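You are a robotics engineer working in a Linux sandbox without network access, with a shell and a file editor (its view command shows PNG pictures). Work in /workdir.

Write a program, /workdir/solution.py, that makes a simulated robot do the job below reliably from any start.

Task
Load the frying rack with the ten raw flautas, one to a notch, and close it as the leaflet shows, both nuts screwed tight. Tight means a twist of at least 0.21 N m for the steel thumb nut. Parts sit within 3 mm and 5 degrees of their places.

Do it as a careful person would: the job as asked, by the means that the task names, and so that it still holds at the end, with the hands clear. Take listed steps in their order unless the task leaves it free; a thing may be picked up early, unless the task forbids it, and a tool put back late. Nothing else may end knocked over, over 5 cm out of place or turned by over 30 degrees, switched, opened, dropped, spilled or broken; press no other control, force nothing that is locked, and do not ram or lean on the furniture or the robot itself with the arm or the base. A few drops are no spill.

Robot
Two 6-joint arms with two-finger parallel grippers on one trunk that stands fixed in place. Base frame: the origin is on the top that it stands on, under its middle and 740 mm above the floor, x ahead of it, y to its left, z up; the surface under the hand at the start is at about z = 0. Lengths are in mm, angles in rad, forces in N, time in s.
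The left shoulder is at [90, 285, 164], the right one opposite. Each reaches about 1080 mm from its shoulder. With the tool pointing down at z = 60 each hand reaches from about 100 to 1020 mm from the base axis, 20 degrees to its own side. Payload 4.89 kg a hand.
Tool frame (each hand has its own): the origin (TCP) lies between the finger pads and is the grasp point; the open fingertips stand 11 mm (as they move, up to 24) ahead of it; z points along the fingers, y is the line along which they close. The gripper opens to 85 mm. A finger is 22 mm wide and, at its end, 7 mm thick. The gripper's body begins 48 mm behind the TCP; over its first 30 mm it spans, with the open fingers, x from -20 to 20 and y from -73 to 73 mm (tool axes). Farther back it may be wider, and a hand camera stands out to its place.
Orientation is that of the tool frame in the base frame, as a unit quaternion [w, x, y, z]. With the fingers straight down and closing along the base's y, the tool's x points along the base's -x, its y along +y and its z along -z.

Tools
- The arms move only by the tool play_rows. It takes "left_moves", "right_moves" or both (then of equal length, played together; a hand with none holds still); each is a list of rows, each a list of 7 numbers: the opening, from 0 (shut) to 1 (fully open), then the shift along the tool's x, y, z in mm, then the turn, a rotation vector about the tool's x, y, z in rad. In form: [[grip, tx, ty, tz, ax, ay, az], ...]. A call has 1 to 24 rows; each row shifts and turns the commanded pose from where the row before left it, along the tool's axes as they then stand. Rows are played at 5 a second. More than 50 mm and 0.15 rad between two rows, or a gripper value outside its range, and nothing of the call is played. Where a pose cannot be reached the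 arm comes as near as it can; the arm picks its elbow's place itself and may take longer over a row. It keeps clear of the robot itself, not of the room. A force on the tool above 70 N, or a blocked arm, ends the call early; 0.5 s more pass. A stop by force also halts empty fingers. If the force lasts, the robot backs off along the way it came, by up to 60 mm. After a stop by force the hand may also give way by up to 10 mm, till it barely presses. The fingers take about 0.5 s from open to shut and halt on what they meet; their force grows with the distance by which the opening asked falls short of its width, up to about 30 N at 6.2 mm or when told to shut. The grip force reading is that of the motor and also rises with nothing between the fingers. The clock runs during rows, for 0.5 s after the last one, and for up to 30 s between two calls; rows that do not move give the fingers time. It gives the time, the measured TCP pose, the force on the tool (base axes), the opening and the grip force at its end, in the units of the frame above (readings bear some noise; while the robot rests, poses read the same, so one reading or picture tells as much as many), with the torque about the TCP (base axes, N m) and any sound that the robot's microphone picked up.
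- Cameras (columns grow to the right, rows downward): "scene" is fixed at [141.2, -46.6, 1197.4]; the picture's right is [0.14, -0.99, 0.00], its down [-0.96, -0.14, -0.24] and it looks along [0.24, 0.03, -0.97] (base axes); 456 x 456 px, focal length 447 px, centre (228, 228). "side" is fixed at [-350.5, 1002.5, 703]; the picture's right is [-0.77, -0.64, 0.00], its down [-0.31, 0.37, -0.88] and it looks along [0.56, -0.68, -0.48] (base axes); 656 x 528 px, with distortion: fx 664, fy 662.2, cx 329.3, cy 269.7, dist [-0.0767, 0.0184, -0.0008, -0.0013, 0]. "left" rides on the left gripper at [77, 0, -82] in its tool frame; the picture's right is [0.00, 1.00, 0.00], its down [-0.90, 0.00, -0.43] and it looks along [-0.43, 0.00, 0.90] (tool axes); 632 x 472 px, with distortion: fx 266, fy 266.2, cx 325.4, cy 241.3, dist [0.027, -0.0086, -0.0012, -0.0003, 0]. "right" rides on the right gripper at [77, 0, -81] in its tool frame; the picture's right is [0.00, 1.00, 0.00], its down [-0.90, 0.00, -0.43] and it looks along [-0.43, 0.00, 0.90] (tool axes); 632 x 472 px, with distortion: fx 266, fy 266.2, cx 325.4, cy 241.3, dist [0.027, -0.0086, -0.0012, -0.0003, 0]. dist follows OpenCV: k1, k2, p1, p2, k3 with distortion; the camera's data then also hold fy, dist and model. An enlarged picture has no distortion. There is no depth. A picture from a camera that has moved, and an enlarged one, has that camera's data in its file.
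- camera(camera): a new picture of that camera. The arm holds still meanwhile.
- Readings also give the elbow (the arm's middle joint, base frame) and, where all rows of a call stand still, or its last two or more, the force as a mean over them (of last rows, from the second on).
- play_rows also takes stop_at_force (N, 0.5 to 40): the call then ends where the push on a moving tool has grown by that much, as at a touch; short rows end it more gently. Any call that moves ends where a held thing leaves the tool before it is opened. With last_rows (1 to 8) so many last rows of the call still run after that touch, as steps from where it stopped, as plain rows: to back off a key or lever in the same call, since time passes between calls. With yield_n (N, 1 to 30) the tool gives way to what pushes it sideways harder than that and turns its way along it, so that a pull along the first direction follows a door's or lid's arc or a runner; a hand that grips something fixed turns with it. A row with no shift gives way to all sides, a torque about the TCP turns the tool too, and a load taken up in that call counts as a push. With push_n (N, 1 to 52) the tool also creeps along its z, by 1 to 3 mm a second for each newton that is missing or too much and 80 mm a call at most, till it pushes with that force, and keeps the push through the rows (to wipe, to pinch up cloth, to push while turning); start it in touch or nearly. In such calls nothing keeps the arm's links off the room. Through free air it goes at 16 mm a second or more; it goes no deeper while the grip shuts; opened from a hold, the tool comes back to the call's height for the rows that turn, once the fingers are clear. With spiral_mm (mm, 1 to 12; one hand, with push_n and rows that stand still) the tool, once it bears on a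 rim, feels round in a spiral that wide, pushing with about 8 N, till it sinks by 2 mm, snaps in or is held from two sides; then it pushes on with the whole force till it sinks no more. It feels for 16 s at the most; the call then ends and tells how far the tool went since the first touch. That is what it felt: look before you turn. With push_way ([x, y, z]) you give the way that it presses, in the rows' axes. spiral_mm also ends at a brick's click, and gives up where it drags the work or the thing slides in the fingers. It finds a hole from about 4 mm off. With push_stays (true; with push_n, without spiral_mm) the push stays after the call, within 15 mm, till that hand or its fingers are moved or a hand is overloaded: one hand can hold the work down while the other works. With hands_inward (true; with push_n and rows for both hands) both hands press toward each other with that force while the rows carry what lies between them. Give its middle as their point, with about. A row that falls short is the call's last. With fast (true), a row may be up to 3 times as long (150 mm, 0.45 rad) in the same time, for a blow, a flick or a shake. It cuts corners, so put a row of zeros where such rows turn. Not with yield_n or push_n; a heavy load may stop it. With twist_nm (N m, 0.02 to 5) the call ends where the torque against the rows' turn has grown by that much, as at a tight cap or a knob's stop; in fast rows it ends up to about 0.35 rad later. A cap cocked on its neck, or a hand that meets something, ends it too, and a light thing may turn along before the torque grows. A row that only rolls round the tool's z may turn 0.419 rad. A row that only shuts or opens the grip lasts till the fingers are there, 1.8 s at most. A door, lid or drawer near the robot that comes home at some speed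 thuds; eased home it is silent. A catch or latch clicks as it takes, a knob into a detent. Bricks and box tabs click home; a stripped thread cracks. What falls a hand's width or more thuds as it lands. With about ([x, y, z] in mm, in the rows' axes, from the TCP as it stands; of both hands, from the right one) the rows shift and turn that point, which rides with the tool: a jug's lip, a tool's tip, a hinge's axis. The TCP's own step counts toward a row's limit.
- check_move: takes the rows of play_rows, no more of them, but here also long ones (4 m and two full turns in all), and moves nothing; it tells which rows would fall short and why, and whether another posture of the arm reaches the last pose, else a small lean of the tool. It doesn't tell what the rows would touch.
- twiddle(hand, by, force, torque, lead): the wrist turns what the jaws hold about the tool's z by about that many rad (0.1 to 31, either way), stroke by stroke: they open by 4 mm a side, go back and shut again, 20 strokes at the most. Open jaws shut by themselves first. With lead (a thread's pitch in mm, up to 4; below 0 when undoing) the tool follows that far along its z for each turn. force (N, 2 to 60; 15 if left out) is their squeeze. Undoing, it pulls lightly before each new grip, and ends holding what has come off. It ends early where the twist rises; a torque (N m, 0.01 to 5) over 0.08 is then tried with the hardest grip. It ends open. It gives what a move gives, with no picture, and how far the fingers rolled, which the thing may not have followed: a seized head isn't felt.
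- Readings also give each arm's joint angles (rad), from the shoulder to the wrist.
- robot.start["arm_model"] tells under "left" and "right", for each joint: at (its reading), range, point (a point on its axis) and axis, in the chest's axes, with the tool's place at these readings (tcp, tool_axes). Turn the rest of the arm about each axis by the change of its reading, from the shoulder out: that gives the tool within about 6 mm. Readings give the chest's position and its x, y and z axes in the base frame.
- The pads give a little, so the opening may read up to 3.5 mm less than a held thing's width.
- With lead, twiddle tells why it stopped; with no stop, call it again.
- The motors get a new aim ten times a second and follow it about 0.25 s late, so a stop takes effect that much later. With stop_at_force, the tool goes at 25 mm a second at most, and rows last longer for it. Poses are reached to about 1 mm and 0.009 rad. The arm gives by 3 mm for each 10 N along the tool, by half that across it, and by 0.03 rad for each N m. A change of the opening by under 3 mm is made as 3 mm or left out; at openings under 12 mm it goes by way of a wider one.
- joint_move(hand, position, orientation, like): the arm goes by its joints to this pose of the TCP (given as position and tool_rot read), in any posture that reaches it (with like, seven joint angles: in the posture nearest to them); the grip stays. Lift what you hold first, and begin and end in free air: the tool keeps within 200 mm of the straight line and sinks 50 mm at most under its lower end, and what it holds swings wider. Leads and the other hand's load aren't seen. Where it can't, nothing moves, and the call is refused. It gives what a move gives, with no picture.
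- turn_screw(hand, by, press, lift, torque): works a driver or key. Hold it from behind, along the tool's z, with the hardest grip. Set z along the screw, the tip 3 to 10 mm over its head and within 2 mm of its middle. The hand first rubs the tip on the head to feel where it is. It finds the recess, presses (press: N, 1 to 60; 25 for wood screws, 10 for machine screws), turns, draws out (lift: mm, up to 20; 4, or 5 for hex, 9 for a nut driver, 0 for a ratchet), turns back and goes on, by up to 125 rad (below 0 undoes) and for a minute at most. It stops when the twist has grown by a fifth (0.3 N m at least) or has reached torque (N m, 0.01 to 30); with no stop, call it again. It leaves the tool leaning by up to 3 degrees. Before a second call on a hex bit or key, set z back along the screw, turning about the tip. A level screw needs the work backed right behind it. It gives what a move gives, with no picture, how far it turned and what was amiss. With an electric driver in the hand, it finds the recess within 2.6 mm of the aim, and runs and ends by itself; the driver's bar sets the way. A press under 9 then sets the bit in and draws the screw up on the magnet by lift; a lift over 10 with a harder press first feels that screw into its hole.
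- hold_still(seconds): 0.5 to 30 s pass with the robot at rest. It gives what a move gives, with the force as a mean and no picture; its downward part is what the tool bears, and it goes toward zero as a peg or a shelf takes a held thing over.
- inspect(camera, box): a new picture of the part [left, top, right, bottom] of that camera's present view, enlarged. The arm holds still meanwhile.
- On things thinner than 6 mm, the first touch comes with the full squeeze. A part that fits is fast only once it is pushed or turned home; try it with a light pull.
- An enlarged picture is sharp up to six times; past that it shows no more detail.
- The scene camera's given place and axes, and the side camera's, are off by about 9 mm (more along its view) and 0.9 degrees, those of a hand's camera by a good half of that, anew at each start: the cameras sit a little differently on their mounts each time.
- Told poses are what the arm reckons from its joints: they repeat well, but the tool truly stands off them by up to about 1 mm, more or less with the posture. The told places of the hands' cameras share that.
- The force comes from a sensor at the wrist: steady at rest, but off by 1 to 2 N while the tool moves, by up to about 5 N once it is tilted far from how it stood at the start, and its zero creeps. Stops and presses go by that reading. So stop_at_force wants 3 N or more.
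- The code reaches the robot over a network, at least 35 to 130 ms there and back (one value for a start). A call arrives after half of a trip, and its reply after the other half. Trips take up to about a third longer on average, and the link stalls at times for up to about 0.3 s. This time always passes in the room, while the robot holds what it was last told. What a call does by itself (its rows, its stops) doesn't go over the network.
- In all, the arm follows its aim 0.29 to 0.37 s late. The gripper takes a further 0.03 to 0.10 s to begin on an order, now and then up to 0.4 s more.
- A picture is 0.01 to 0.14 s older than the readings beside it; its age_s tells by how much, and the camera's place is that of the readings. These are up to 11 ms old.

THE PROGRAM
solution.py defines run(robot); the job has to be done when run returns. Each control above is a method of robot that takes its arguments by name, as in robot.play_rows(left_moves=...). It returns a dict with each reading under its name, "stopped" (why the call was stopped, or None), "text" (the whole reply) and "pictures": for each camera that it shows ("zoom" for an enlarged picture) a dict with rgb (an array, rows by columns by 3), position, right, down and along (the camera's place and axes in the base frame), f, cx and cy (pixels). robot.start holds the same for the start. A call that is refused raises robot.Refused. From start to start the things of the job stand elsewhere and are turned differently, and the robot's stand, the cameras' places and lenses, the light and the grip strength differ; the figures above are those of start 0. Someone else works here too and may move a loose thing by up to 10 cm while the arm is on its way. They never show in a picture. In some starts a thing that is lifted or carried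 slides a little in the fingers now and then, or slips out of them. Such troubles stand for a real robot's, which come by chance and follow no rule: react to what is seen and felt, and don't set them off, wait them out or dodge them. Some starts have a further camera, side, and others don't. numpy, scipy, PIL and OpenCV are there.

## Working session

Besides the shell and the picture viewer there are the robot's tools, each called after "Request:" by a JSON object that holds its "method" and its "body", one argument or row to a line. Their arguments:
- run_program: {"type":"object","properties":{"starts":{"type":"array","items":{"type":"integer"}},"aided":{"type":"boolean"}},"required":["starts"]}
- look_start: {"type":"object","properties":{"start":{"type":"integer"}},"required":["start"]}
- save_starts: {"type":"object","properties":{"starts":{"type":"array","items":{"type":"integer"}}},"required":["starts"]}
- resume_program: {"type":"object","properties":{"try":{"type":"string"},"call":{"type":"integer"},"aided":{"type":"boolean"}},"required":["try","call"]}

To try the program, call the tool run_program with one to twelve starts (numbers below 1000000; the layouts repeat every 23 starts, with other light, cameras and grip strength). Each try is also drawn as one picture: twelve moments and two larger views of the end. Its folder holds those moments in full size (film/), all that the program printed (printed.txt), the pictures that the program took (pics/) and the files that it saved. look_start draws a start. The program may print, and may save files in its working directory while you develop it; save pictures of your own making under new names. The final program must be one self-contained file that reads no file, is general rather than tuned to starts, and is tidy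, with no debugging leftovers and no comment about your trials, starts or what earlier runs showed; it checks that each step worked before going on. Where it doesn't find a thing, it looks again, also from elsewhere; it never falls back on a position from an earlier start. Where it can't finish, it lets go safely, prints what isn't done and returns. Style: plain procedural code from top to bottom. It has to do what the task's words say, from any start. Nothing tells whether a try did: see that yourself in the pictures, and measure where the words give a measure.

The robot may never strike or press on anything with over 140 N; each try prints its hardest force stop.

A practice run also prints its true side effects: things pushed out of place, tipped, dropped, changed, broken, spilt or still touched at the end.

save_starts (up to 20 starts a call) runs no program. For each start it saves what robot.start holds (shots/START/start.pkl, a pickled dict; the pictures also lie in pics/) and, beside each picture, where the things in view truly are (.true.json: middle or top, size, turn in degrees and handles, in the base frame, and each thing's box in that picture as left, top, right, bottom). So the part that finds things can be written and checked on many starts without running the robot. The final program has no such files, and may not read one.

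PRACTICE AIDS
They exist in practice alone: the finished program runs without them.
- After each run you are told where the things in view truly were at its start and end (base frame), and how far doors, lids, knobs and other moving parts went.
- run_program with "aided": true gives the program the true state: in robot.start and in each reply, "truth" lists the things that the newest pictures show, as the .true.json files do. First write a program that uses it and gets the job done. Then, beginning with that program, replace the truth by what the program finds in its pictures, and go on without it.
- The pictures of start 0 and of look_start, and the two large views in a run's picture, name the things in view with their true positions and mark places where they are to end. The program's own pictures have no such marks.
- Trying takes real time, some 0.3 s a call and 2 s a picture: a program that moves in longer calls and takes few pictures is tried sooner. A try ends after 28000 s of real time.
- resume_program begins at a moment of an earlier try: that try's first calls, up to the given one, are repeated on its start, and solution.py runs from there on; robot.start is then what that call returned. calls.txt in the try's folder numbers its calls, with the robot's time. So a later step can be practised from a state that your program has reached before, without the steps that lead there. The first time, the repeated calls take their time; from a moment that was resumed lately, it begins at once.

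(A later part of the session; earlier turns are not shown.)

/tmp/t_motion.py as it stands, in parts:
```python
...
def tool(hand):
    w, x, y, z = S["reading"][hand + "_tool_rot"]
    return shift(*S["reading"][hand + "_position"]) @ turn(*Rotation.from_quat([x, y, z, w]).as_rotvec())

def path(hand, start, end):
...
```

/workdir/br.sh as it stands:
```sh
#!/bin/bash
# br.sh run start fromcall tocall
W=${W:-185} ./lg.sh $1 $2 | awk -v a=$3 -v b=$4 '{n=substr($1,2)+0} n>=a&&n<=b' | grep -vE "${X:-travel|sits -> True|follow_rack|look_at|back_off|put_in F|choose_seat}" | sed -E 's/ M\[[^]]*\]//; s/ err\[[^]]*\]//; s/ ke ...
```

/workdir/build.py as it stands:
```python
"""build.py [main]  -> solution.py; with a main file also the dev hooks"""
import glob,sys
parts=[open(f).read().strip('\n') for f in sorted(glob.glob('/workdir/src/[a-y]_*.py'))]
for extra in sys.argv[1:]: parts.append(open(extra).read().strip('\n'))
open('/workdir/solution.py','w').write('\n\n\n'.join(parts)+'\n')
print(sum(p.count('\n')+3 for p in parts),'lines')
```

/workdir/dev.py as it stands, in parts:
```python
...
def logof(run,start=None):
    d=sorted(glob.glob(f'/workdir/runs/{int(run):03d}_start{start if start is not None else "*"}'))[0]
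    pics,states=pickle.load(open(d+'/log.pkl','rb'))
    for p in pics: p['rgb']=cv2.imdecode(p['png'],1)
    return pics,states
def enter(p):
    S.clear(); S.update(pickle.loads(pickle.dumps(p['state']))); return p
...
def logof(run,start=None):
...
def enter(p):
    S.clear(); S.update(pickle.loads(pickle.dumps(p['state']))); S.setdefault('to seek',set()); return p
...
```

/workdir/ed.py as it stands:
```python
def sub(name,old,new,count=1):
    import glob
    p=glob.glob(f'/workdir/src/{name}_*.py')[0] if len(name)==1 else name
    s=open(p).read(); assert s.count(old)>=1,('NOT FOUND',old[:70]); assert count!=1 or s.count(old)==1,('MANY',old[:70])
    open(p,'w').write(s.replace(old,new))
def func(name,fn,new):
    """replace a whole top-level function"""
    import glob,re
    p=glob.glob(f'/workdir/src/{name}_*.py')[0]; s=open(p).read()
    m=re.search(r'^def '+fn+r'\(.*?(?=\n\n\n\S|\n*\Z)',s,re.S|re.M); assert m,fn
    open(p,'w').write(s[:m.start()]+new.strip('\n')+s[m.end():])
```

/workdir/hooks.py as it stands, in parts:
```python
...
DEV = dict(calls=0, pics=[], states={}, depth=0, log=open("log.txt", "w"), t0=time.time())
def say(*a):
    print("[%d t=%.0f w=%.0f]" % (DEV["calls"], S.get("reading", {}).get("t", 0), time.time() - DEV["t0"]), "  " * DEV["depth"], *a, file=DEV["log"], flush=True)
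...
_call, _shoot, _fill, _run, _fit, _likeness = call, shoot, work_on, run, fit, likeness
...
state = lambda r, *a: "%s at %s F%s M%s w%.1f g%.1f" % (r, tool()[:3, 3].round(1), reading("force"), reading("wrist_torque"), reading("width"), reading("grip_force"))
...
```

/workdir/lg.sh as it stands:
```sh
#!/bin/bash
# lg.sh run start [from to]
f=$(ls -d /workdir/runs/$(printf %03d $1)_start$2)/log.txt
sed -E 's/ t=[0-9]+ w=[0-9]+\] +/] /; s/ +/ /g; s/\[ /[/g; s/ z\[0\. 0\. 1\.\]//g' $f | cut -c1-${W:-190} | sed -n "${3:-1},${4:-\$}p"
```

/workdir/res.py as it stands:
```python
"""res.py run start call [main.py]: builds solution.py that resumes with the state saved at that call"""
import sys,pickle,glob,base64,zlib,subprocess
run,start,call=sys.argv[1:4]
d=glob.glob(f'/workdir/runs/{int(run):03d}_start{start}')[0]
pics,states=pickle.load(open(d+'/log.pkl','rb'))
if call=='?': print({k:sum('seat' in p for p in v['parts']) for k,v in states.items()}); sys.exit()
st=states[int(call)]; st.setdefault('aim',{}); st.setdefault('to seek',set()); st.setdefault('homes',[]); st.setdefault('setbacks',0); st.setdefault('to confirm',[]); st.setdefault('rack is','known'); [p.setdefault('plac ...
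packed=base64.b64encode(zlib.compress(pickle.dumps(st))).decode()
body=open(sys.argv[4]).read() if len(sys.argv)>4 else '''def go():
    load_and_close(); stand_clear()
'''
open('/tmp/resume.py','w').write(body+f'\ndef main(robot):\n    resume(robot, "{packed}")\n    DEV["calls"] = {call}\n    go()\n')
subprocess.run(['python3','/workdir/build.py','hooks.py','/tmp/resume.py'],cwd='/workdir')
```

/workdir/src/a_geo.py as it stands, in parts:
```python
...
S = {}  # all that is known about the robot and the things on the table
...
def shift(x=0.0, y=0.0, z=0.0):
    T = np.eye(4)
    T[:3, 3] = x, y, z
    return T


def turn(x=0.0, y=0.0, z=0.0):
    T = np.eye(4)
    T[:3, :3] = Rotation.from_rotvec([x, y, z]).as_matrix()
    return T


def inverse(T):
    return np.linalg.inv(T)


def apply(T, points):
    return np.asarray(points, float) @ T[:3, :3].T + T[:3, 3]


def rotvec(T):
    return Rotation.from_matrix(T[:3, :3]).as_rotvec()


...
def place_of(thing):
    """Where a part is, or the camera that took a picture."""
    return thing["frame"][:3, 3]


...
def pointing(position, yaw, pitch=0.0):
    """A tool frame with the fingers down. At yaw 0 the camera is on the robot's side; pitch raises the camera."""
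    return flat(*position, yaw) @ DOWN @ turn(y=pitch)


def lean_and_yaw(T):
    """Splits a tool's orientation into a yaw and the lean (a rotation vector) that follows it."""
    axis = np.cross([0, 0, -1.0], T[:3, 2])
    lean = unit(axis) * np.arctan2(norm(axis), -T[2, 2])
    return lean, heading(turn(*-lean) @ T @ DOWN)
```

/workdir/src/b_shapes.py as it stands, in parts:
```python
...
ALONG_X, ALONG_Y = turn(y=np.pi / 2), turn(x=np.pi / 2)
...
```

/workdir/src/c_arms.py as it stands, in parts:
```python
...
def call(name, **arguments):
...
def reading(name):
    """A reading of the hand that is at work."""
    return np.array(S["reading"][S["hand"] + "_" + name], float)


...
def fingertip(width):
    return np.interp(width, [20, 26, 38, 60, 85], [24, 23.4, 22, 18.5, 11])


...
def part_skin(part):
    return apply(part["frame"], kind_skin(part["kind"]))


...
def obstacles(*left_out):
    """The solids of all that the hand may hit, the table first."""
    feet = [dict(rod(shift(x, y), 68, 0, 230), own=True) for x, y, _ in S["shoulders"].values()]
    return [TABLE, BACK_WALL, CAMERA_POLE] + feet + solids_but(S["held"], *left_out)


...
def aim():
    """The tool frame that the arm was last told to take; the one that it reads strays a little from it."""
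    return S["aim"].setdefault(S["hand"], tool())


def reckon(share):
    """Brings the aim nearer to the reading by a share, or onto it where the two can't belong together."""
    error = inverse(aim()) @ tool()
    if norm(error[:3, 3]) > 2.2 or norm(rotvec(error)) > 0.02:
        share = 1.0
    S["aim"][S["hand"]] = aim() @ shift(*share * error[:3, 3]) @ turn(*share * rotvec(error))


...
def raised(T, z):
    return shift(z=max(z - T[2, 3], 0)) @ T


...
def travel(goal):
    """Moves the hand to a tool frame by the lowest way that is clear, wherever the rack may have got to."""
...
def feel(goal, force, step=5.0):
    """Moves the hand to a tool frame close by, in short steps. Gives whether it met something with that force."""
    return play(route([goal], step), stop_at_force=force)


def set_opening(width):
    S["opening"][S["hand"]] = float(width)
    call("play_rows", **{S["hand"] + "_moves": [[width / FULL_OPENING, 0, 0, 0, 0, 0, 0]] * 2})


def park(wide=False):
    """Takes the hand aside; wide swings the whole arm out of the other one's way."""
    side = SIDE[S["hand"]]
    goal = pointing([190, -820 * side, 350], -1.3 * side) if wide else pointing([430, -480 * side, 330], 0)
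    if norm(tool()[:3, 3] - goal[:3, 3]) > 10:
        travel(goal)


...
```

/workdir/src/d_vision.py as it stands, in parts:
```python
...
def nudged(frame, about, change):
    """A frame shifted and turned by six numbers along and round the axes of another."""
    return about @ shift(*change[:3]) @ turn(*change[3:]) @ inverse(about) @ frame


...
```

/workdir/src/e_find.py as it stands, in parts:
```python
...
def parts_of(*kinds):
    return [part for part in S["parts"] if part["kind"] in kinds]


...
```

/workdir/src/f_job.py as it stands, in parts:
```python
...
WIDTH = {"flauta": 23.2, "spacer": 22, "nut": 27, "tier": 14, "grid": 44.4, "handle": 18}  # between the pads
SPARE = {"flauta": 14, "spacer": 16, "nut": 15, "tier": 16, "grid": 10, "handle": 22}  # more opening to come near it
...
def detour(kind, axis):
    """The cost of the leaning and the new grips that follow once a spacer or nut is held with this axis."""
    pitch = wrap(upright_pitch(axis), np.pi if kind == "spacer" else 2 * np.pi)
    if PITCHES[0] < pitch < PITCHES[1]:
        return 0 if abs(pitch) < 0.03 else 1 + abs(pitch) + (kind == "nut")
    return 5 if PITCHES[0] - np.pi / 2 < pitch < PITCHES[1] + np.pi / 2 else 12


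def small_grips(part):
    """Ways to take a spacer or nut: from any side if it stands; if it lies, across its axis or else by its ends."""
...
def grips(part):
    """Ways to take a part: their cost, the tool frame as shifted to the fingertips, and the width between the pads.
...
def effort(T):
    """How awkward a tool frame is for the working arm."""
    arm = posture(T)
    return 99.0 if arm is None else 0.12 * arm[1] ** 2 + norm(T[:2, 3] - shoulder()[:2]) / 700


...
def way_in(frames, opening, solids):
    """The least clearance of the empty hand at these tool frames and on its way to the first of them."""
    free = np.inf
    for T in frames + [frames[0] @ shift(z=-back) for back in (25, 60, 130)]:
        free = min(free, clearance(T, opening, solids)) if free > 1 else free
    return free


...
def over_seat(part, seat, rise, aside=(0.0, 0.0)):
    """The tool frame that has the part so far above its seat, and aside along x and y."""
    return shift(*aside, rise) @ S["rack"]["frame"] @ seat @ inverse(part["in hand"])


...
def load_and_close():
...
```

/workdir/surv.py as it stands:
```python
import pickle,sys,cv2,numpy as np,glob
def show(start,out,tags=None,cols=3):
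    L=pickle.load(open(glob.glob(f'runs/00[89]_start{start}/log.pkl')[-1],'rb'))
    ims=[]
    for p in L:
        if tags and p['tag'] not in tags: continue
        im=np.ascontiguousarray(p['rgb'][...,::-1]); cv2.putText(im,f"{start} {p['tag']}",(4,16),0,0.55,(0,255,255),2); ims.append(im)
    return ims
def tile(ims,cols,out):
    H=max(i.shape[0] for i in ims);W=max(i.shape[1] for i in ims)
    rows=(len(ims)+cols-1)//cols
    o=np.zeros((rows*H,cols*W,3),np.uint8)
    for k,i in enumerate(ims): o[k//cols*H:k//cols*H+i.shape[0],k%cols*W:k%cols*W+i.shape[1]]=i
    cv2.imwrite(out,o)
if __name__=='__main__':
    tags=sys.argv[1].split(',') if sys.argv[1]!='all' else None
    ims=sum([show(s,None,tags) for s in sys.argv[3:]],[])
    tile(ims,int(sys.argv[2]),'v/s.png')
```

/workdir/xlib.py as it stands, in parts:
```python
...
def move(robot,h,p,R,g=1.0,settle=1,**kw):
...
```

```bash
cd /workdir; cat > /tmp/g2.py <<'EOF'
def go():
    global leaflet
    _leaflet = leaflet
    leaflet = lambda: [s for s in _leaflet() if s[0] != "flauta"]
    DEV["limit"] += 60
    load_and_close()
    say("breakaway test")
    for nut in parts_of("nut"):
        if nut.get("tight") and "in hand" in nut:
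            travel(over_seat(nut, nut["seat"], 70)); set_opening(42)
            move(over_seat(nut, nut["seat"], 25)); feel(over_seat(nut, nut["seat"], 0), 4, step=3.5)
            set_opening(0); say("gripped", state(None))
            for k in range(6):
                call("play_rows", **{S["hand"] + "_moves": [[0, 0, 0, 0, 0, 0, 0.02], [0] * 7, [0] * 7]})
                say("twisted", k, state(None), rotvec(inverse(aim()) @ tool()))
                if abs(reading("wrist_torque")[2]) > 0.3: break
            set_opening(42); reckon(1.0); move(over_seat(nut, nut["seat"], 70))
            break
EOF
python3 resm.py /tmp/g2.py 32:173:468
```

```text
1909 lines
32:173:468 ([216.5, 164.1, 247.1], 'right', 468) {'nut'} 3 []
```

Request:
{"method": "resume_program", "body": {
  "try": "032_start173",
  "call": 468
}}

```text
start 173: the program ran to its end; ended at 1063 s after 170 calls; force stops 0; side effects: none; picture: runs/034_start173/film.png
truly, at the start (base frame, mm): rack base middle [330.0, 131.0, 59.0], turned 161.0 degrees; raw flauta middle [291.0, 476.0, 20.0], turned -90.0 degrees; raw flauta middle [291.0, 429.0, 20.0], turned -90.0 degrees; raw flauta middle [291.0, 382.0, 20.0], turned -90.0 degrees; raw flauta middle [292.0, 335.0, 20.0], turned -90.0 degrees; raw flauta middle [292.0, 288.0, 20.0], turned -90.0 degrees; dark spacer middle [232.0, -45.0, 15.0], turned -121.0 degrees; dark spacer middle [319.0, -66.0, 15.0], turned 13.0 degrees; raw flauta middle [441.0, 478.0, 20.0], turned -90.0 degrees; raw flauta middle [441.0, 431.0, 20.0], turned -90.0 degrees; raw flauta middle [441.0, 384.0, 20.0], turned -90.0 degrees; raw flauta middle [442.0, 337.0, 20.0], turned -90.0 degrees; raw flauta middle [442.0, 290.0, 20.0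], turned -90.0 degrees; dark spacer middle [165.0, -338.0, 15.0], turned -156.0 degrees; dark spacer middle [209.0, -235.0, 23.0], turned -43.0 degrees; notched tier middle [306.0, -255.0, 31.0], turned -89.0 degrees
truly, at the end (base frame, mm): rack base middle [330.0, 131.0, 59.0], turned 161.0 degrees; raw flauta middle [291.0, 476.0, 20.0], turned -90.0 degrees; raw flauta middle [291.0, 429.0, 20.0], turned -90.0 degrees; raw flauta middle [291.0, 382.0, 20.0], turned -90.0 degrees; raw flauta middle [292.0, 335.0, 20.0], turned -90.0 degrees; raw flauta middle [292.0, 288.0, 20.0], turned -90.0 degrees; dark spacer middle [446.0, 91.0, 29.0], turned -117.0 degrees; dark spacer middle [215.0, 171.0, 67.0], turned 31.0 degrees; raw flauta middle [441.0, 478.0, 20.0], turned -90.0 degrees; raw flauta middle [441.0, 431.0, 20.0], turned -90.0 degrees; raw flauta middle [441.0, 384.0, 20.0], turned -90.0 degrees; raw flauta middle [442.0, 337.0, 20.0], turned -90.0 degrees; raw flauta middle [442.0, 290.0, 20.0], turned -90.0 degrees; dark spacer middle [446.0, 92.0, 67.0], turned -145.0 degrees; dark spacer middle [216.0, 171.0, 29.0], turned -15.0 degrees; notched tier middle [330.0, 132.0, 55.0], turned 161.0 degrees
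Trying again: the fingers had no room round a nut
Trying again: the fingers had no room round a nut
09, in wrapper
    r = inner(*a, **k)
  File "solution.py", line 484, in travel
    elif passes(*way, goal):
         ~~~~~~^^^^^^^^^^^^
  File "solution.py", line 463, in passes
    "fall short" in key for key in call("check_move", **{S["hand"] + "_moves": rows_for(frames)}))
                                   ~~~~^^^^^^^^^^^^^^^^^^^^^^^^^^^^^^^^^^^^^^^^^^^^^^^^^^^^^^^^^^
  File "solution.py", line 1828, in call
    if DEV["calls"] > DEV.get("limit", 1600): raise RuntimeError("call limit")
                                              ^^^^^^^^^^^^^^^^^^^^^^^^^^^^^^^^
RuntimeError: call limit
```

```bash
cd /workdir; X="travel|sits -> True|follow_rack|back_off|put_in F|choose_seat" W=230 ./br.sh 34 173 460 700 | head -90
```

```text
[468] ==== FILL nut [-122. 0. 108.5]
[472] look_at -> pic0 [215.84 164.11 0. ]
[472] candidates -> nut 0: [209. 306. 14.]0.45 [321. 91. 26.]0.35 [220. 305. 13.]0.34 [301. 153. 107.]0.34 [287. 97. 88.]0.29
[478] look_at -> pic1 [208.53 305.86 14.76]
[478] candidates -> nut 0.7611861606249803: 
[478] candidates -> nut 30.76118616062498: 
[482] look_at -> pic2 [208.53 305.86 14.76]
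[482] candidates -> nut 0.7611861606249803: 
[482] candidates -> nut 30.76118616062498: 
[482] note nut[208.5 305.9 14.8] yaw-180.0 z[-1. -0. 0.] L0.45 -> False ['nut[213.6 295.5 9.3] yaw-74.2 z[-0.99 0.06 -0.07] L0.21', 'nut[212. 294.8 9.5] yaw56.1 z[-0.97 0.22 -0.12] L0.19']
[482] candidates -> nut 70: [232. 135. 95.]0.28 [305. 152. 108.]0.26
[486] look_at -> pic3 [90. 49.11 0. ]
[486] candidates -> nut 0: [101. 181. 14.]0.37 [4. 45. 13.]0.31
[486] look_at -> None [107.36 181.15 14.67]
[486] look_at -> None [107.36 181.15 14.67]
[486] look_at -> None [107.36 181.15 14.67]
[486] candidates -> nut 70: [221. 108. 58.]0.28 [123. 174. 14.]0.28 [101. 142. 13.]0.26 [231. 104. 60.]0.26 [101. 186. 14.]0.26
[486] look_at -> None [122.53 165.75 11.6 ]
[490] look_at -> pic4 [122.53 165.75 11.6 ]
[490] candidates -> nut -2.403889128997001: 
[490] candidates -> nut 27.596110871003: 
[490] note nut[122.5 165.7 11.6] yaw61.5 z[-0. 0.9 0.45] L0.50 -> False ['nut[122. 178. 4.5] yaw63.2 z[-0.01 0.87 0.5 ] L0.28', 'nut[121.8 169.6 4. ] yaw60.7 z[-0.01 0.9 0.43] L0.04']
[490] look_at -> None [100.22 147.84 14.78]
[494] look_at -> pic5 [100.22 147.84 14.78]
[494] candidates -> nut 0.7839790012211445: 
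[494] candidates -> nut 30.783979001221145: 
[494] look_at -> None [100.22 147.84 14.78]
[494] note nut[100.2 147.8 14.8] yaw-101.2 z[-0.99 -0. 0.1 ] L0.44 -> False ['nut[99.5 150.6 8.3] yaw-105.7 z[-1. -0. 0.07] L0.30', 'nut[99.1 156. 3.4] yaw107.9 z[-1. -0. 0.07] L0.39']
[498] look_at -> pic6 [90. 279.11 0. ]
[498] candidates -> nut 0: 
[498] candidates -> nut 70: [110. 384. 16.]0.28 [-92. 221. 14.]0.27
[502] look_at -> pic7 [215.84 164.11 0. ]
[502] candidates -> nut 0: [221. 143. 64.]0.41 [216. 137. 65.]0.41 [305. 184. 50.]0.38 [314. 179. 68.]0.35 [206. 283. 15.]0.28 [238. 132. 22.]0.26 [338. 171. 64.]0.25
[506] look_at -> pic8 [313.37 179.65 66.28]
[506] candidates -> nut 52.28089560379644: [287. 176. 87.]0.40 [276. 184. 98.]0.38 [253. 191. 74.]0.34 [250. 200. 59.]0.25
[506] candidates -> nut 82.28089560379644: [274. 180. 96.]0.27
[506] note nut[313.4 179.6 66.3] yaw-4.9 z[0.28 0.95 0.1 ] L0.55 -> False ['nut[317.8 177.2 69.9] yaw-10.0 z[0.36 0.93 0.09] L0.07', 'nut[307.2 183.6 64.2] yaw31.9 z[0.37 0.87 0.33] L0.06']
[510] look_at -> pic9 [305.11 183.69 48.9 ]
[510] candidates -> nut 34.8982654608597: [275. 196. 65.]0.44 [274. 198. 65.]0.38 [279. 199. 82.]0.35 [278. 186. 100.]0.35
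[510] candidates -> nut 64.8982654608597: [280. 180. 94.]0.41 [279. 185. 101.]0.37 [275. 255. 14.]0.35 [259. 185. 94.]0.32 [258. 198. 105.]0.29
[510] note nut[305.1 183.7 48.9] yaw150.6 z[0.29 0.95 0.1 ] L0.53 -> False ['nut[307.6 182.5 51.6] yaw-10.8 z[0.33 0.94 0.07] L0.16', 'nut[306.7 185.4 55. ] yaw34.1 z[0.33 0.86 0.38] L0.19']
[510] candidates -> nut 70: [229. 134. 88.]0.67 [340. 175. 86.]0.30 [232. 134. 94.]0.30 [334. 177. 87.]0.27 [316. 172. 68.]0.27
[514] look_at -> pic10 [228.52 133.61 87.72]
[514] candidates -> nut 73.72383247767429: [229. 134. 90.]0.62 [253. 144. 59.]0.32 [244. 119. 88.]0.32 [275. 108. 88.]0.31 [232. 113. 102.]0.25
[514] candidates -> nut 103.72383247767429: [225. 128. 100.]0.33 [227. 134. 101.]0.26
[514] note nut[228.5 133.6 87.7] yaw-108.8 z[-0.32 -0.95 0. ] L0.67 -> True ['nut[228.5 134.3 97.2] yaw-52.1 z[-0.94 0.3 -0.14] L0.26', 'nut[228.7 134.3 97.6] yaw47.6 z[-0.94 0.31 -0.15] L0.28']
[516] choose_grip -> left None
[516] drag nut[229.6 133.8 92.6] yaw-109.1 z[-0.33 -0.94 0. ] L0.61
[516] forget nut[229.6 133.8 92.6] yaw-109.1 z[-0.33 -0.94 0. ] L0.61
[517] set_opening -> 0 None at [430.2 -480.6 331.6] F[-0.2 0.1 -0.4] w0.0 g15.9
[518] set_opening -> 0 None at [429.8 480.2 330.2] F[0.6 0. -0.6] w0.0 g14.9
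[518] ==== FILL nut [-122. 0. 108.5]
[522] look_at -> pic11 [229.6 133.76 0. ]
[522] candidates -> nut 0: [418. 144. 25.]0.62 [410. 145. 30.]0.53 [224. 73. 14.]0.52 [229. 264. 13.]0.48 [223. 141. 22.]0.40 [217. 72. 13.]0.37 [413. 145. 43.]0.32 [318. 165. 22.]0.29 [326. 164. 23.]0.27 [229. 254. 14.]0.27 [226.
[522] look_at -> None [417.65 143.54 25.41]
[526] look_at -> pic12 [417.65 143.54 25.41]
[526] candidates -> nut 11.405622018672688: 
[526] candidates -> nut 41.40562201867269: 
[526] note nut[417.7 143.5 25.4] yaw69.1 z[0.36 0.93 0. ] L0.62 -> False ['nut[410.5 144.4 27.7] yaw-27.7 z[0.33 0.94 -0.07] L0.16', 'nut[419.5 151.7 35. ] yaw-32.8 z[0.33 0.94 -0.07] L0.09']
[530] look_at -> pic13 [411.21 145.26 44.57]
[530] candidates -> nut 30.57266242358179: [400. 139. 51.]0.39 [409. 151. 50.]0.39 [426. 135. 58.]0.38 [358. 160. 26.]0.36 [352. 156. 31.]0.34 [354. 150. 50.]0.33 [371. 147. 23.]0.26 [360. 159. 39.]0.26 [430. 143. 44.]0.25
[530] candidates -> nut 60.57266242358179: [430. 138. 73.]0.44 [366. 150. 68.]0.35 [401. 137. 72.]0.30 [427. 128. 56.]0.28 [371. 147. 23.]0.26 [361. 157. 63.]0.26
[534] look_at -> pic14 [411.21 145.26 44.57]
[534] candidates -> nut 30.57266242358179: [397. 129. 22.]0.31
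[534] candidates -> nut 60.57266242358179: [399. 136. 22.]0.30
[534] note nut[411.2 145.3 44.6] yaw-4.2 z[0.84 -0.32 0.44] L0.53 -> False ['nut[397.3 139.2 20.5] yaw-32.8 z[0.33 0.94 -0.11] L0.13', 'nut[397.7 137.6 20.2] yaw0.3 z[0.31 0.94 0.1 ] L0.15']
[538] look_at -> pic15 [223.68 73.25 16.39]
[538] candidates -> nut 2.3864665537338396: [224. 90. 14.]0.43 [233. 105. 23.]0.27 [249. 104. 29.]0.27
[538] candidates -> nut 32.38646655373384: [229. 106. 24.]0.39 [224. 88. 13.]0.31 [252. 99. 59.]0.26 [235. 102. 49.]0.25
[542] look_at -> pic16 [223.68 73.25 16.39]
[542] candidates -> nut 2.3864665537338396: [252. 98. 69.]0.30 [282. 111. 27.]0.29 [257. 118. 26.]0.29 [250. 116. 26.]0.28 [234. 119. 44.]0.27
[542] candidates -> nut 32.38646655373384: [277. 99. 61.]0.39 [233. 111. 23.]0.32 [252. 98. 66.]0.25
[546] look_at -> pic17 [223.68 73.25 16.39]
[546] candidates -> nut 2.3864665537338396: [238. 121. 43.]0.32 [259. 104. 64.]0.30 [246. 110. 71.]0.28 [275. 97. 21.]0.28 [267. 103. 38.]0.27
[546] candidates -> nut 32.38646655373384: [238. 112. 64.]0.44 [268. 111. 50.]0.32 [269. 93. 59.]0.30 [233. 112. 64.]0.25
[546] note nut[223.7 73.3 16.4] yaw87.3 z[1. 0.01 0.01] L0.53 -> False ['nut[224. 71.6 21. ] yaw-77.8 z[1. 0.01 0.05] L0.10', 'nut[223.1 68.4 15.2] yaw78.2 z[1. -0. 0.05] L0.20']
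[546] candidates -> nut 70: [229. 265. 13.]0.52 [223. 259. 15.]0.39 [227. 134. 22.]0.36 [401. 143. 63.]0.33 [230. 254. 14.]0.28 [365. 152. 78.]0.26 [326. 161. 93.]0.25
[546] look_at -> None [228.68 265.17 10.51]
[550] look_at -> pic18 [228.68 265.17 10.51]
[550] candidates -> nut -3.4891889169622257: [229. 311. 15.]0.33
[550] candidates -> nut 26.510811083037773: [264. 210. 24.]0.26
[550] note nut[228.7 265.2 10.5] yaw-95.4 z[1. 0.02 -0.06] L0.53 -> False ['nut[217.4 268.8 6.1] yaw-66.4 z[0.97 0.23 0.06] L0.18', 'nut[217. 269.5 10.1] yaw100.4 z[0.99 -0.09 -0.06] L0.09']
[555] look_at -> pic19 [90. 18.76 0. ]
[555] candidates -> nut 0: [206. 128. 26.]0.46 [101. 147. 14.]0.40 [101. 181. 14.]0.40
[559] look_at -> pic20 [205.54 127.63 25.97]
[559] candidates -> nut 11.97201647040174: [239. 120. 49.]0.38 [254. 101. 67.]0.29 [215. 127. 68.]0.29 [258. 110. 63.]0.29 [224. 118. 101.]0.28 [237. 119. 42.]0.28 [227. 119. 64.]0.28 [237. 119. 57.]0.26 [258. 112. 56.]0.26
[559] candidates -> nut 41.97201647040174: [239. 117. 65.]0.40 [263. 110. 63.]0.35 [251. 116. 59.]0.34 [234. 152. 67.]0.31 [235. 116. 64.]0.29 [262. 110. 66.]0.29 [236. 117. 63.]0.28 [227. 139. 63.]0.26 [223. 124. 65.]0.26 [222. 1
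[559] note nut[205.5 127.6 26. ] yaw-112.3 z[-0.94 0.34 0.02] L0.61 -> False ['nut[213.9 130.1 65. ] yaw1.0 z[-0.46 0.07 0.89] L0.23', 'nut[215.8 128.1 73.1] yaw-3.4 z[-0.25 -0.41 0.88] L0.28']
[559] look_at -> None [107.37 180.74 14.58]
[563] look_at -> pic21 [107.37 180.74 14.58]
```

```bash
cd /workdir; python3 - <<'EOF'
import sys; sys.path.insert(0,'/workdir')
from ed import *
func('f','small_grips','''def small_grips(part):
    """Ways to take a spacer or nut: from any side if it stands; if it lies, across its axis or else by its ends."""
    def fingertips(tip, yaw):
        T, lowest = pointing(tip, yaw, pitch), floor + 2.5 + 11 * abs(np.sin(pitch))
        return T @ shift(x=max(lowest - tip[2], 0) / T[2, 0]) if stands and pitch else raised(T, lowest)

    kind, middle, axis = part["kind"], place_of(part), part["frame"][:3, 2]
    width, floor, stands = WIDTH[kind], part_skin(part)[:, 2].min(), abs(axis[2]) > 0.98
    yaws = np.arange(24) * np.pi / 12 if stands else np.arctan2(axis[1], axis[0]) + np.array([0, np.pi])
    for yaw, pitch in itertools.product(yaws, (0, 0.3, 0.5, 0.7, 0.9, 1, -0.3, -0.5, -0.66)):
        hand = pointing(middle, yaw, pitch)[:3, :3]
        cost = abs(pitch) + detour(kind, axis @ hand)
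        if stands:
            yield cost, fingertips(middle + [0, 0, 3 if kind == "spacer" else -3], yaw), width
            continue
        yield cost, fingertips(middle + 5 * hand[:, 2], yaw), width
        for aside, roll, depth in itertools.product((-11, 0, 11), (-0.45, 0, 0.45), (4, 1)):
            tips = fingertips(middle + aside * axis + depth * hand[:, 2], yaw)
            if kind == "spacer" or aside >= 0:
                yield abs(pitch) + abs(roll) + 13 - depth, nudged(tips, part["frame"], [0, 0, 0, 0, 0, roll]), width
        centre, length = (middle, 30) if kind == "spacer" else (middle - 4 * axis, 20)
        for rise in (0, 4, 7) if abs(axis[2]) < 0.2 else ():
            yield abs(pitch) + 8 + rise, fingertips(centre + [0, 0, rise], yaw + np.pi / 2), length
''')
EOF
cat > /tmp/t15.py <<'EOF'
exec(open('/workdir/dev.py').read())
pics,st=logof(34,173); enter(pics[10])
R=S['rack']['frame']
def opts(q,hand):
    S['hand']=hand; out=[]
    for (cost,tips,width),tight in itertools.product(grips(q),(False,True)):
        grip=raised(tips,2.2+11*abs(tips[2,0]))@shift(z=-fingertip(width)); op=width+(5.5 if tight else SPARE[q['kind']])
        if effort(grip)<50:
            r=way_in([grip],op,obstacles(q))
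            if r>1: out.append((round(cost+5*tight,1),round(r,1),width,apply(inverse(R),tips[:3,3]).round(),lean_and_yaw(grip)[0].round(2)))
    return sorted(out,key=lambda o:o[0])
for name,F in (('gap',shift(229.6,133.8,92.6)@turn(z=np.radians(-109.1))@ALONG_X),
               ('rods',R@shift(-72,-30,96)@turn(z=-np.pi/2)@ALONG_X),('rods mid',R@shift(10,-28,96)@turn(z=np.pi/2)@ALONG_X),
               ('stand',R@shift(10,-28,93)@turn(x=np.pi)),('along',R@shift(0,-27,100.5)@ALONG_X)):
    q=dict(kind='nut',frame=F); S['parts'].append(q); t=time.time()
    o=opts(q,'right'); print(name,len(o),o[:3],'%.1fs'%(time.time()-t)); S['parts'].pop()
EOF
python3 /tmp/t15.py
```

```text
gap 16 [(12, np.float64(4.0), 27, array([-96., -41.,  92.]), array([-0.,  0.,  0.])), (12, np.float64(3.7), 20, array([-96., -26.,  97.]), array([-0., -0., -0.])), (12, np.float64(4.0), 27, array([-96., -41.,  92.]), array([ 0., -0.,  0.]))] 3.5s
rods 37 [(9, np.float64(2.3), 27, array([-72., -41.,  92.]), array([-0.,  0.,  0.])), (9, np.float64(2.3), 27, array([-72., -41.,  92.]), array([ 0., -0.,  0.])), (9.3, np.float64(1.3), 27, array([-72., -29.,  92.]), array([ 0.28, -0.1 ,  0.  ]))] 4.4s
rods mid 70 [(5.3, np.float64(1.4), 27, array([ 10., -27.,  91.]), array([ 0.28, -0.1 ,  0.  ])), (5.3, np.float64(1.4), 27, array([ 10., -27.,  91.]), array([ 0.28, -0.1 ,  0.  ])), (5.5, np.float64(2.0), 27, array([ 10., -26.,  92.]), array([ 0.47, -0.16,  0.  ]))] 5.7s
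stand 33 [(5.7, np.float64(1.0), 27, array([ 14., -21.,  96.]), array([ 0.47, -0.47,  0.  ])), (5.7, np.float64(4.1), 27, array([ 12., -20.,  96.]), array([ 0.57, -0.33,  0.  ])), (5.7, np.float64(4.7), 27, array([  9., -20.,  96.]), array([ 0.64, -0.17,  0.  ]))] 3.8s
along 48 [(8.3, np.float64(9.4), 20, array([ -4., -27., 101.]), array([ 0.28, -0.1 ,  0.  ])), (8.3, np.float64(9.4), 20, array([ -4., -27., 101.]), array([ 0.28, -0.1 ,  0.  ])), (8.5, np.float64(7.3), 20, array([ -4., -27., 101.]), array([ 0.47, -0.16,  0.  ]))] 5.4s
```

```bash
cd /workdir; python3 - <<'EOF'
import sys; sys.path.insert(0,'/workdir')
from ed import *
sub('f','''            if kind == "spacer" or aside >= 0:
                yield abs(pitch) + abs(roll) + 13 - depth, nudged(tips, part["frame"], [0, 0, 0, 0, 0, roll]), width
''','''            cost = abs(pitch) + abs(roll) + abs(aside) / 7 + 13 - depth
            yield cost, nudged(tips, part["frame"], [0, 0, 0, 0, 0, roll]), width
''')
EOF
python3 /tmp/t15.py | cut -c1-330; python3 res.py 34 173 ?
```

```text
gap 16 [(12, np.float64(3.7), 20, array([-96., -26.,  97.]), array([-0., -0., -0.])), (12, np.float64(3.7), 20, array([-96., -26.,  97.]), array([0., 0., 0.])), (13.6, np.float64(4.0), 27, array([-96., -41.,  92.]), array([-0.,  0.,  0.]))] 4.6s
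rods 67 [(9.3, np.float64(1.3), 27, array([-72., -29.,  92.]), array([ 0.28, -0.1 ,  0.  ])), (9.3, np.float64(1.3), 27, array([-72., -29.,  92.]), array([ 0.28, -0.1 ,  0.  ])), (10.6, np.float64(2.3), 27, array([-72., -41.,  92.]), array([-0.,  0.,  0.]))] 6.2s
rods mid 89 [(5.3, np.float64(1.4), 27, array([ 10., -27.,  91.]), array([ 0.28, -0.1 ,  0.  ])), (5.3, np.float64(1.4), 27, array([ 10., -27.,  91.]), array([ 0.28, -0.1 ,  0.  ])), (5.5, np.float64(2.0), 27, array([ 10., -26.,  92.]), array([ 0.47, -0.16,  0.  ]))] 7.8s
stand 33 [(5.7, np.float64(1.0), 27, array([ 14., -21.,  96.]), array([ 0.47, -0.47,  0.  ])), (5.7, np.float64(4.1), 27, array([ 12., -20.,  96.]), array([ 0.57, -0.33,  0.  ])), (5.7, np.float64(4.7), 27, array([  9., -20.,  96.]), array([ 0.64, -0.17,  0.  ]))] 4.0s
along 48 [(8.3, np.float64(9.4), 20, array([ -4., -27., 101.]), array([ 0.28, -0.1 ,  0.  ])), (8.3, np.float64(9.4), 20, array([ -4., -27., 101.]), array([ 0.28, -0.1 ,  0.  ])), (8.5, np.float64(7.3), 20, array([ -4., -27., 101.]), array([ 0.47, -0.16,  0.  ]))] 7.4sTraceback (most recent call last):
  File "/workdir/res.py", line 7, in <module>
    st=states[int(call)]; st.setdefault('aim',{}); st.setdefault('to seek',set()); st.setdefault('homes',[]); st.setdefault('setbacks',0); st.setdefault('to confirm',[]); st.setdefault('rack is','known'); [p.setdefault('placings',1) for p in st['parts'] if 'seat' in p]; st.setdefault('floor',dict(left=0.2,right=0.9))
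              ~~~^^^^^^
ValueError: invalid literal for int() with base 10: 'v'
```

```bash
cd /workdir; sed -i 's/DEV\["limit"\] += 60/DEV["limit"] += 110/' /tmp/g2.py; python3 resm.py /tmp/g2.py 32:173:468
```

```text
1910 lines
32:173:468 ([216.5, 164.1, 247.1], 'right', 468) {'nut'} 3 []
```

Request:
{"method": "resume_program", "body": {
  "try": "032_start173",
  "call": 468
}}

```text
start 173: the program ran to its end; ended at 1396 s after 220 calls; force stops 0; side effects: none; picture: runs/035_start173/film.png
truly, at the start (base frame, mm): rack base middle [330.0, 131.0, 59.0], turned 161.0 degrees; raw flauta middle [291.0, 476.0, 20.0], turned -90.0 degrees; raw flauta middle [291.0, 429.0, 20.0], turned -90.0 degrees; raw flauta middle [291.0, 382.0, 20.0], turned -90.0 degrees; raw flauta middle [292.0, 335.0, 20.0], turned -90.0 degrees; raw flauta middle [292.0, 288.0, 20.0], turned -90.0 degrees; dark spacer middle [232.0, -45.0, 15.0], turned -121.0 degrees; dark spacer middle [319.0, -66.0, 15.0], turned 13.0 degrees; raw flauta middle [441.0, 478.0, 20.0], turned -90.0 degrees; raw flauta middle [441.0, 431.0, 20.0], turned -90.0 degrees; raw flauta middle [441.0, 384.0, 20.0], turned -90.0 degrees; raw flauta middle [442.0, 337.0, 20.0], turned -90.0 degrees; raw flauta middle [442.0, 290.0, 20.0], turned -90.0 degrees; dark spacer middle [165.0, -338.0, 15.0], turned -156.0 degrees; dark spacer middle [209.0, -235.0, 23.0], turned -43.0 degrees; notched tier middle [306.0, -255.0, 31.0], turned -89.0 degrees
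truly, at the end (base frame, mm): rack base middle [330.0, 130.0, 59.0], turned 161.0 degrees; raw flauta middle [291.0, 476.0, 20.0], turned -90.0 degrees; raw flauta middle [291.0, 429.0, 20.0], turned -90.0 degrees; raw flauta middle [291.0, 382.0, 20.0], turned -90.0 degrees; raw flauta middle [292.0, 335.0, 20.0], turned -90.0 degrees; raw flauta middle [292.0, 288.0, 20.0], turned -90.0 degrees; dark spacer middle [445.0, 90.0, 29.0], turned -117.0 degrees; raw flauta middle [441.0, 478.0, 20.0], turned -90.0 degrees; raw flauta middle [441.0, 431.0, 20.0], turned -90.0 degrees; raw flauta middle [441.0, 384.0, 20.0], turned -90.0 degrees; raw flauta middle [442.0, 337.0, 20.0], turned -90.0 degrees; raw flauta middle [442.0, 290.0, 20.0], turned -90.0 degrees; dark spacer middle [445.0, 91.0, 67.0], turned -145.0 degrees; notched tier middle [330.0, 130.0, 54.0], turned 161.0 degrees; cover grid middle [330.0, 131.0, 86.0], turned -19.0 degrees; rack handle middle [330.0, 129.0, 132.0], turned 161.0 degrees
Trying again: the arm can't get where it was sent
er
    r = inner(*a, **k)
  File "solution.py", line 1625, in screw_on
    picture = shoot(part_skin(nut), 60)
  File "solution.py", line 1838, in shoot
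    p = _shoot(*a); p["n"] = len(DEV["pics"])
  File "solution.py", line 536, in shoot
    zoom = call("inspect", camera=S["hand"], box=corners)["pictures"]["zoom"]
           ~~~~^^^^^^^^^^^^^^^^^^^^^^^^^^^^^^^^^^^^^^^^^^
  File "solution.py", line 1829, in call
    if DEV["calls"] > DEV.get("limit", 1600): raise RuntimeError("call limit")
                                              ^^^^^^^^^^^^^^^^^^^^^^^^^^^^^^^^
RuntimeError: call limit
```

```bash
cd /workdir; X="candidates|travel|sits -> True|follow_rack|back_off|put_in F|choose_seat|look_at" W=250 ./br.sh 35 173 512 700 | head -90
```

```text
[518] note nut[314.2 179.5 67.1] yaw141.4 z[0.38 0.91 0.14] L0.57 -> False ['nut[306.8 182. 65. ] yaw-11.1 z[0.37 0.92 0.09] L0.05', 'nut[304.7 183.6 68.4] yaw26.2 z[0.33 0.9 0.28] L0.04']
[522] note nut[218.8 135.8 70.2] yaw107.1 z[-0.89 0.41 0.22] L0.49 -> True ['nut[230.4 149.7 58.5] yaw-22.7 z[0.85 -0.29 0.45] L0.18', 'nut[229.1 149.8 57.6] yaw29.8 z[0.86 -0.4 0.32] L0.10']
[525] set_opening -> 35 None at [429.6 -480.4 331.4] F[-0.1 0.2 0.4] w34.9 g0.1
[526] choose_grip -> right [nut[229.5 133.8 92.6] yaw-109.0 z[-0.33 -0.95 0. ] L0.62, T[230.8 137.5 120.6] yaw-0.33 lean[-0. -0.], 20]
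[529] refit -> True [pic13] nut[229.8 134.2 94.2] yaw-109.1 z[-0.33 -0.94 0. ] L0.82
[530] feel -> False at [231.7 137.6 165.6] F[-0.7 0. 0.2] w34.9 g0.0
[531] refit -> True [pic13, pic14] nut[229.7 134.1 94.4] yaw-109.3 z[-0.33 -0.94 0. ] L0.80
[533] feel -> False at [231.6 137.6 121.1] F[-0.7 -0.1 0.8] w34.9 g0.0
[534] set_opening -> 0 None at [231.6 137.6 121.3] F[-1.1 0. 1.6] w20.2 g20.6
[535] set_down
[536] look_in_hand -> True pic15 [0.94 -4.07 27.02] rot[0. -1000. -1.]
[540] feel -> False at [248.1 -6.4 45.7] F[-0.5 -0.5 0.1] w20.2 g20.5
[541] feel -> True at [248.1 -6.3 41.4] F[-0.4 -0.1 0.9] w20.2 g20.8
[542] set_opening -> 29 None at [248.1 -6.3 41.3] F[-0.3 -0.1 0.8] w29.5 g0.0
[543] ==== FILL nut [-122. 0. 108.5]
[544] set_opening -> 42 None at [248.8 -6. 111. ] F[-0.2 -0.2 -0.3] w41.8 g0.1
[545] choose_grip -> right [nut[250. -10.2 14.3] yaw-135.3 z[0.7 -0.71 -0. ] L0.80, T[260.1 -20.4 26.1] yaw-0.79 lean[0.64 0.63], 27]
[548] refit -> True [pic16] nut[250.9 -8.8 12.3] yaw-135.2 z[0.7 -0.71 -0. ] L0.81
[549] feel -> False at [286.6 -43.9 51.7] F[-1.1 1.4 -1.3] w41.8 g0.1
[550] refit -> True [pic16, pic17] nut[251.6 -9.4 13.6] yaw-135.1 z[0.7 -0.71 -0. ] L0.78
[552] feel -> False at [262.3 -19.6 25.7] F[-0.7 1.8 -1.5] w41.8 g0.1
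[553] set_opening -> 0 None at [262.4 -19.6 25.8] F[-0.5 1.6 -1.8] w25.9 g20.8
[554] set_down
[555] look_in_hand -> True pic18 [-0.06 -0.03 19.63] rot[-624. 0. -782.]
[560] feel -> False at [266.4 -18.6 34.8] F[-1.7 -0.4 0. ] w25.9 g20.9
[561] feel -> True at [266.2 -18.9 29.6] F[-1.5 -0.6 1. ] w25.9 g20.8
[562] set_opening -> 36 None at [266.2 -18.9 29.6] F[-1.4 -0.8 0.3] w36.4 g0.2
[563] ==== FILL nut [-122. 0. 108.5]
[564] set_opening -> 42 None at [235.6 -49.9 84.1] F[-1.6 -0.2 -0.6] w42.5 g0.1
[565] choose_grip -> right [nut[274.9 -10.2 14.3] yaw45.1 L0.78, T[274.9 -10.2 34.6] yaw0.79 lean[0. -0.], 27]
[568] refit -> True [pic19] nut[275.7 -9.4 13.5] yaw45.1 L0.89
[569] feel -> False at [276.6 -9. 78.4] F[-0.5 -0.8 0.5] w42.5 g0.0
[570] refit -> True [pic19, pic20] nut[275.7 -9.4 13.6] yaw45.1 L0.88
[572] feel -> False at [276.2 -9.1 34.1] F[-0.1 -0.2 1. ] w42.5 g0.0
[573] set_opening -> 0 None at [276.2 -9.1 34.2] F[-0.3 -0.7 0.6] w25.6 g20.7
[578] look_in_hand -> True pic21 [0.55 -0.01 20.6 ] rot[1. -0. -1000.]
[579] feel -> False at [216. 171.2 162.2] F[-0.7 -0.3 -0.3] w25.6 g20.8
[580] look_in_hand -> True pic22 [0.56 -0.07 20.54] rot[0. -0. -1000.]
[582] feel -> False at [216.7 170.4 150.6] F[-0.8 0.7 2. ] w25.6 g20.7
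[583] rub False at [216.6 170.3 148.6] F[-1.1 -0.1 0.2] w25.6 g20.3 [0.49 0.06 -0.5 ]
[584] feel -> False at [216.7 170.8 149.6] F[-0.4 -0.4 -0.3] w25.6 g20.9
[585] feel -> False at [216.7 170.6 145. ] F[-0.7 -0.5 0. ] w25.6 g20.7
[586] feel -> False at [216.8 170.6 141. ] F[-0.3 -0.4 -0.1] w25.6 g20.8
[587] feel -> True at [216.3 170.7 136.4] F[-2.8 -0.9 0.9] w25.9 g20.7
[587] slide_down -> height 7.3
[587] ==== FILL nut [-122. 0. 108.5]
[588] twiddle {'by': 25, 'force': 15, 'torque': 0.32, 'lead': np.float64(1.25)} {'stopped': None, 'fingers rolled': 15.533, 'strokes': 6} [214.7 170.6 132.5] [-0.5 -0.7 0.2] [0.08 -0.11 0.05] 39.2
[589] screw_on -> rise 4.1 stopped False tight None L0.88
[589] ==== FILL nut [-122. 0. 108.5]
[590] set_opening -> 42 None at [215.9 169.8 199.7] F[-0.3 -0.6 0.2] w42.5 g0.0
[593] feel -> False at [216. 170.2 133.6] F[-0.4 -0.6 0.5] w42.5 g0.0
[594] twiddle {'by': 25, 'force': 15, 'torque': 0.32, 'lead': np.float64(1.25)} {'stopped': None, 'fingers rolled': 15.533, 'strokes': 6} [214.8 170.1 131.2] [-0.7 -0.8 0.4] [0.11 -0.12 0.05] 41.0
[595] screw_on -> rise 2.1 stopped False tight None L0.84
[595] ==== FILL nut [-122. 0. 108.5]
[596] set_opening -> 42 None at [215.9 170.5 198.9] F[-0.5 -0.3 -0.1] w41.0 g0.0
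[599] feel -> False at [216.1 170.1 130.7] F[-0.7 -0.5 0.5] w41.0 g0.1
[600] twiddle {'by': 25, 'force': 15, 'torque': 0.32, 'lead': np.float64(1.25)} {'stopped': 'the twist at the wrist rose to the torque asked for', 'fingers rolled': 8.378, 'strokes': 5} [214.7 169.7 129.3] [-0.3 -0.1 0.1] [0. -0.07 0.03] 41.8
[601] screw_on -> rise 0.2 stopped True tight None L0.82
[601] ==== FILL nut [-122. 0. 108.5]
[602] set_opening -> 42 None at [215.3 170. 199.3] F[-0.3 -0.4 -0.3] w41.8 g0.0
[603] screw_on -> rise 0.6 stopped True tight True L0.75
[603] ==== FILL nut [122. 0. 108.5]
[604] choose_grip -> right [nut[183.2 -404.7 12.3] yaw109.3 z[-1. -0.01 0.08] L0.60, T[191.9 -404.6 28.3] yaw0.01 lean[-0.01 0.5 ], 27]
[607] refit -> True [pic26] nut[184. -404.6 13.4] yaw91.2 z[-1. 0. 0.01] L0.86
[608] feel -> False at [211.2 -404.6 71.9] F[0. 0.6 -0.5] w41.8 g0.0
[609] refit -> True [pic26, pic27] nut[184.1 -404.5 13.6] yaw90.5 z[-1. 0. 0.] L0.61
[611] feel raised Setback the arm can't get where it was sent
[613] ==== FILL nut [122. 0. 108.5]
[614] choose_grip -> right [nut[184.1 -404.5 13.6] yaw90.5 z[-1. 0. 0.] L0.61, T[192.9 -404.6 29.6] yaw-0.00 lean[0. 0.5], 27]
[617] refit -> True [pic28] nut[184.2 -404.7 13.4] yaw91.0 z[-1. 0. 0.01] L0.82
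[618] feel -> False at [214.3 -404.1 69.8] F[0.2 0.4 -0.9] w41.0 g0.2
[619] refit -> True [pic28, pic29] nut[184.2 -404.7 13.3] yaw90.7 z[-1. 0. 0.] L0.79
[621] feel -> False at [192.4 -404.2 30. ] F[0.1 0.5 -0.7] w41.0 g0.0
[622] set_opening -> 0 None at [192.6 -404.3 29.5] F[0.2 0.5 -0.2] w25.9 g21.1
[623] set_down
[624] look_in_hand -> True pic30 [-0.62 -0.04 18.3 ] rot[877. 0. 481.]
[628] feel -> False at [250.2 -1.7 36.2] F[-0.2 -1.6 1. ] w25.9 g20.8
[629] feel -> True at [249.8 -0.9 29.6] F[-0.4 -1.5 2.4] w25.9 g20.7
[630] set_opening -> 36 None at [249.8 -0.9 29.6] F[-0.3 -1.2 1.7] w36.4 g0.1
[631] ==== FILL nut [122. 0. 108.5]
[632] set_opening -> 42 None at [249.3 32.5 90.7] F[0.5 -1.2 1.1] w42.5 g0.0
[633] choose_grip -> right [nut[249.9 -9.2 13.3] yaw179.9 z[-0. -1. 0.] L0.79, T[249.8 -20.4 27.7] yaw1.57 lean[0.66 -0. ], 27]
[636] refit -> True [pic31] nut[249.5 -8.8 12.8] yaw-179.8 z[0. -1. 0.] L0.90
[637] feel -> False at [249.4 -47.3 62.5] F[-1.9 0.1 -1. ] w42.5 g0.1
[638] refit -> True [pic31, pic32] nut[249.6 -9.1 13. ] yaw179.9 z[-0. -1. 0.] L0.86
[640] feel -> False at [249.5 -19.7 26.9] F[-2.1 0. -0.8] w42.5 g0.1
[641] set_opening -> 0 None at [249.5 -19.7 27. ] F[-2. 0.2 -0.7] w25.9 g20.7
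[642] set_down
[643] look_in_hand -> True pic33 [0.06 -0.04 17.6 ] rot[790. -0. -613.]
[648] feel -> False at [263.7 -9.7 31. ] F[0.1 1.2 -1.2] w25.9 g20.9
```

```bash
cd /workdir; cat > /tmp/mE.py <<'EOF'
def main(robot):
    DEV["limit"] = 1500
    _run(robot)
    say("JOB ENDED")
    for nut in parts_of("nut"):
        if nut.get("tight"):
            try:
                travel(over_seat(nut, nut["seat"], 70))
            except Setback:
                continue
            set_opening(42)
            move(over_seat(nut, nut["seat"], 25)); feel(over_seat(nut, nut["seat"], 0), 4, step=3.5)
            set_opening(0); zero, T0, curve = reading("wrist_torque")[2], tool(), []
            for k in range(8):
                call("play_rows", **{S["hand"] + "_moves": [[0, 0, 0, 0, 0, 0, 0.012], [0] * 7, [0] * 7]})
                curve.append((round(float(rotvec(inverse(T0) @ tool())[2]), 3), round(float(reading("wrist_torque")[2] - zero), 2)))
                if abs(curve[-1][1]) > 0.26: break
            say("TWIST", curve, "grip", reading("grip_force")); print("twist test", curve)
            set_opening(42); reckon(1.0); move(over_seat(nut, nut["seat"], 70))
    park()
EOF
python3 build.py hooks.py /tmp/mE.py; cp -r src src_old7
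```

```text
1905 lines
```

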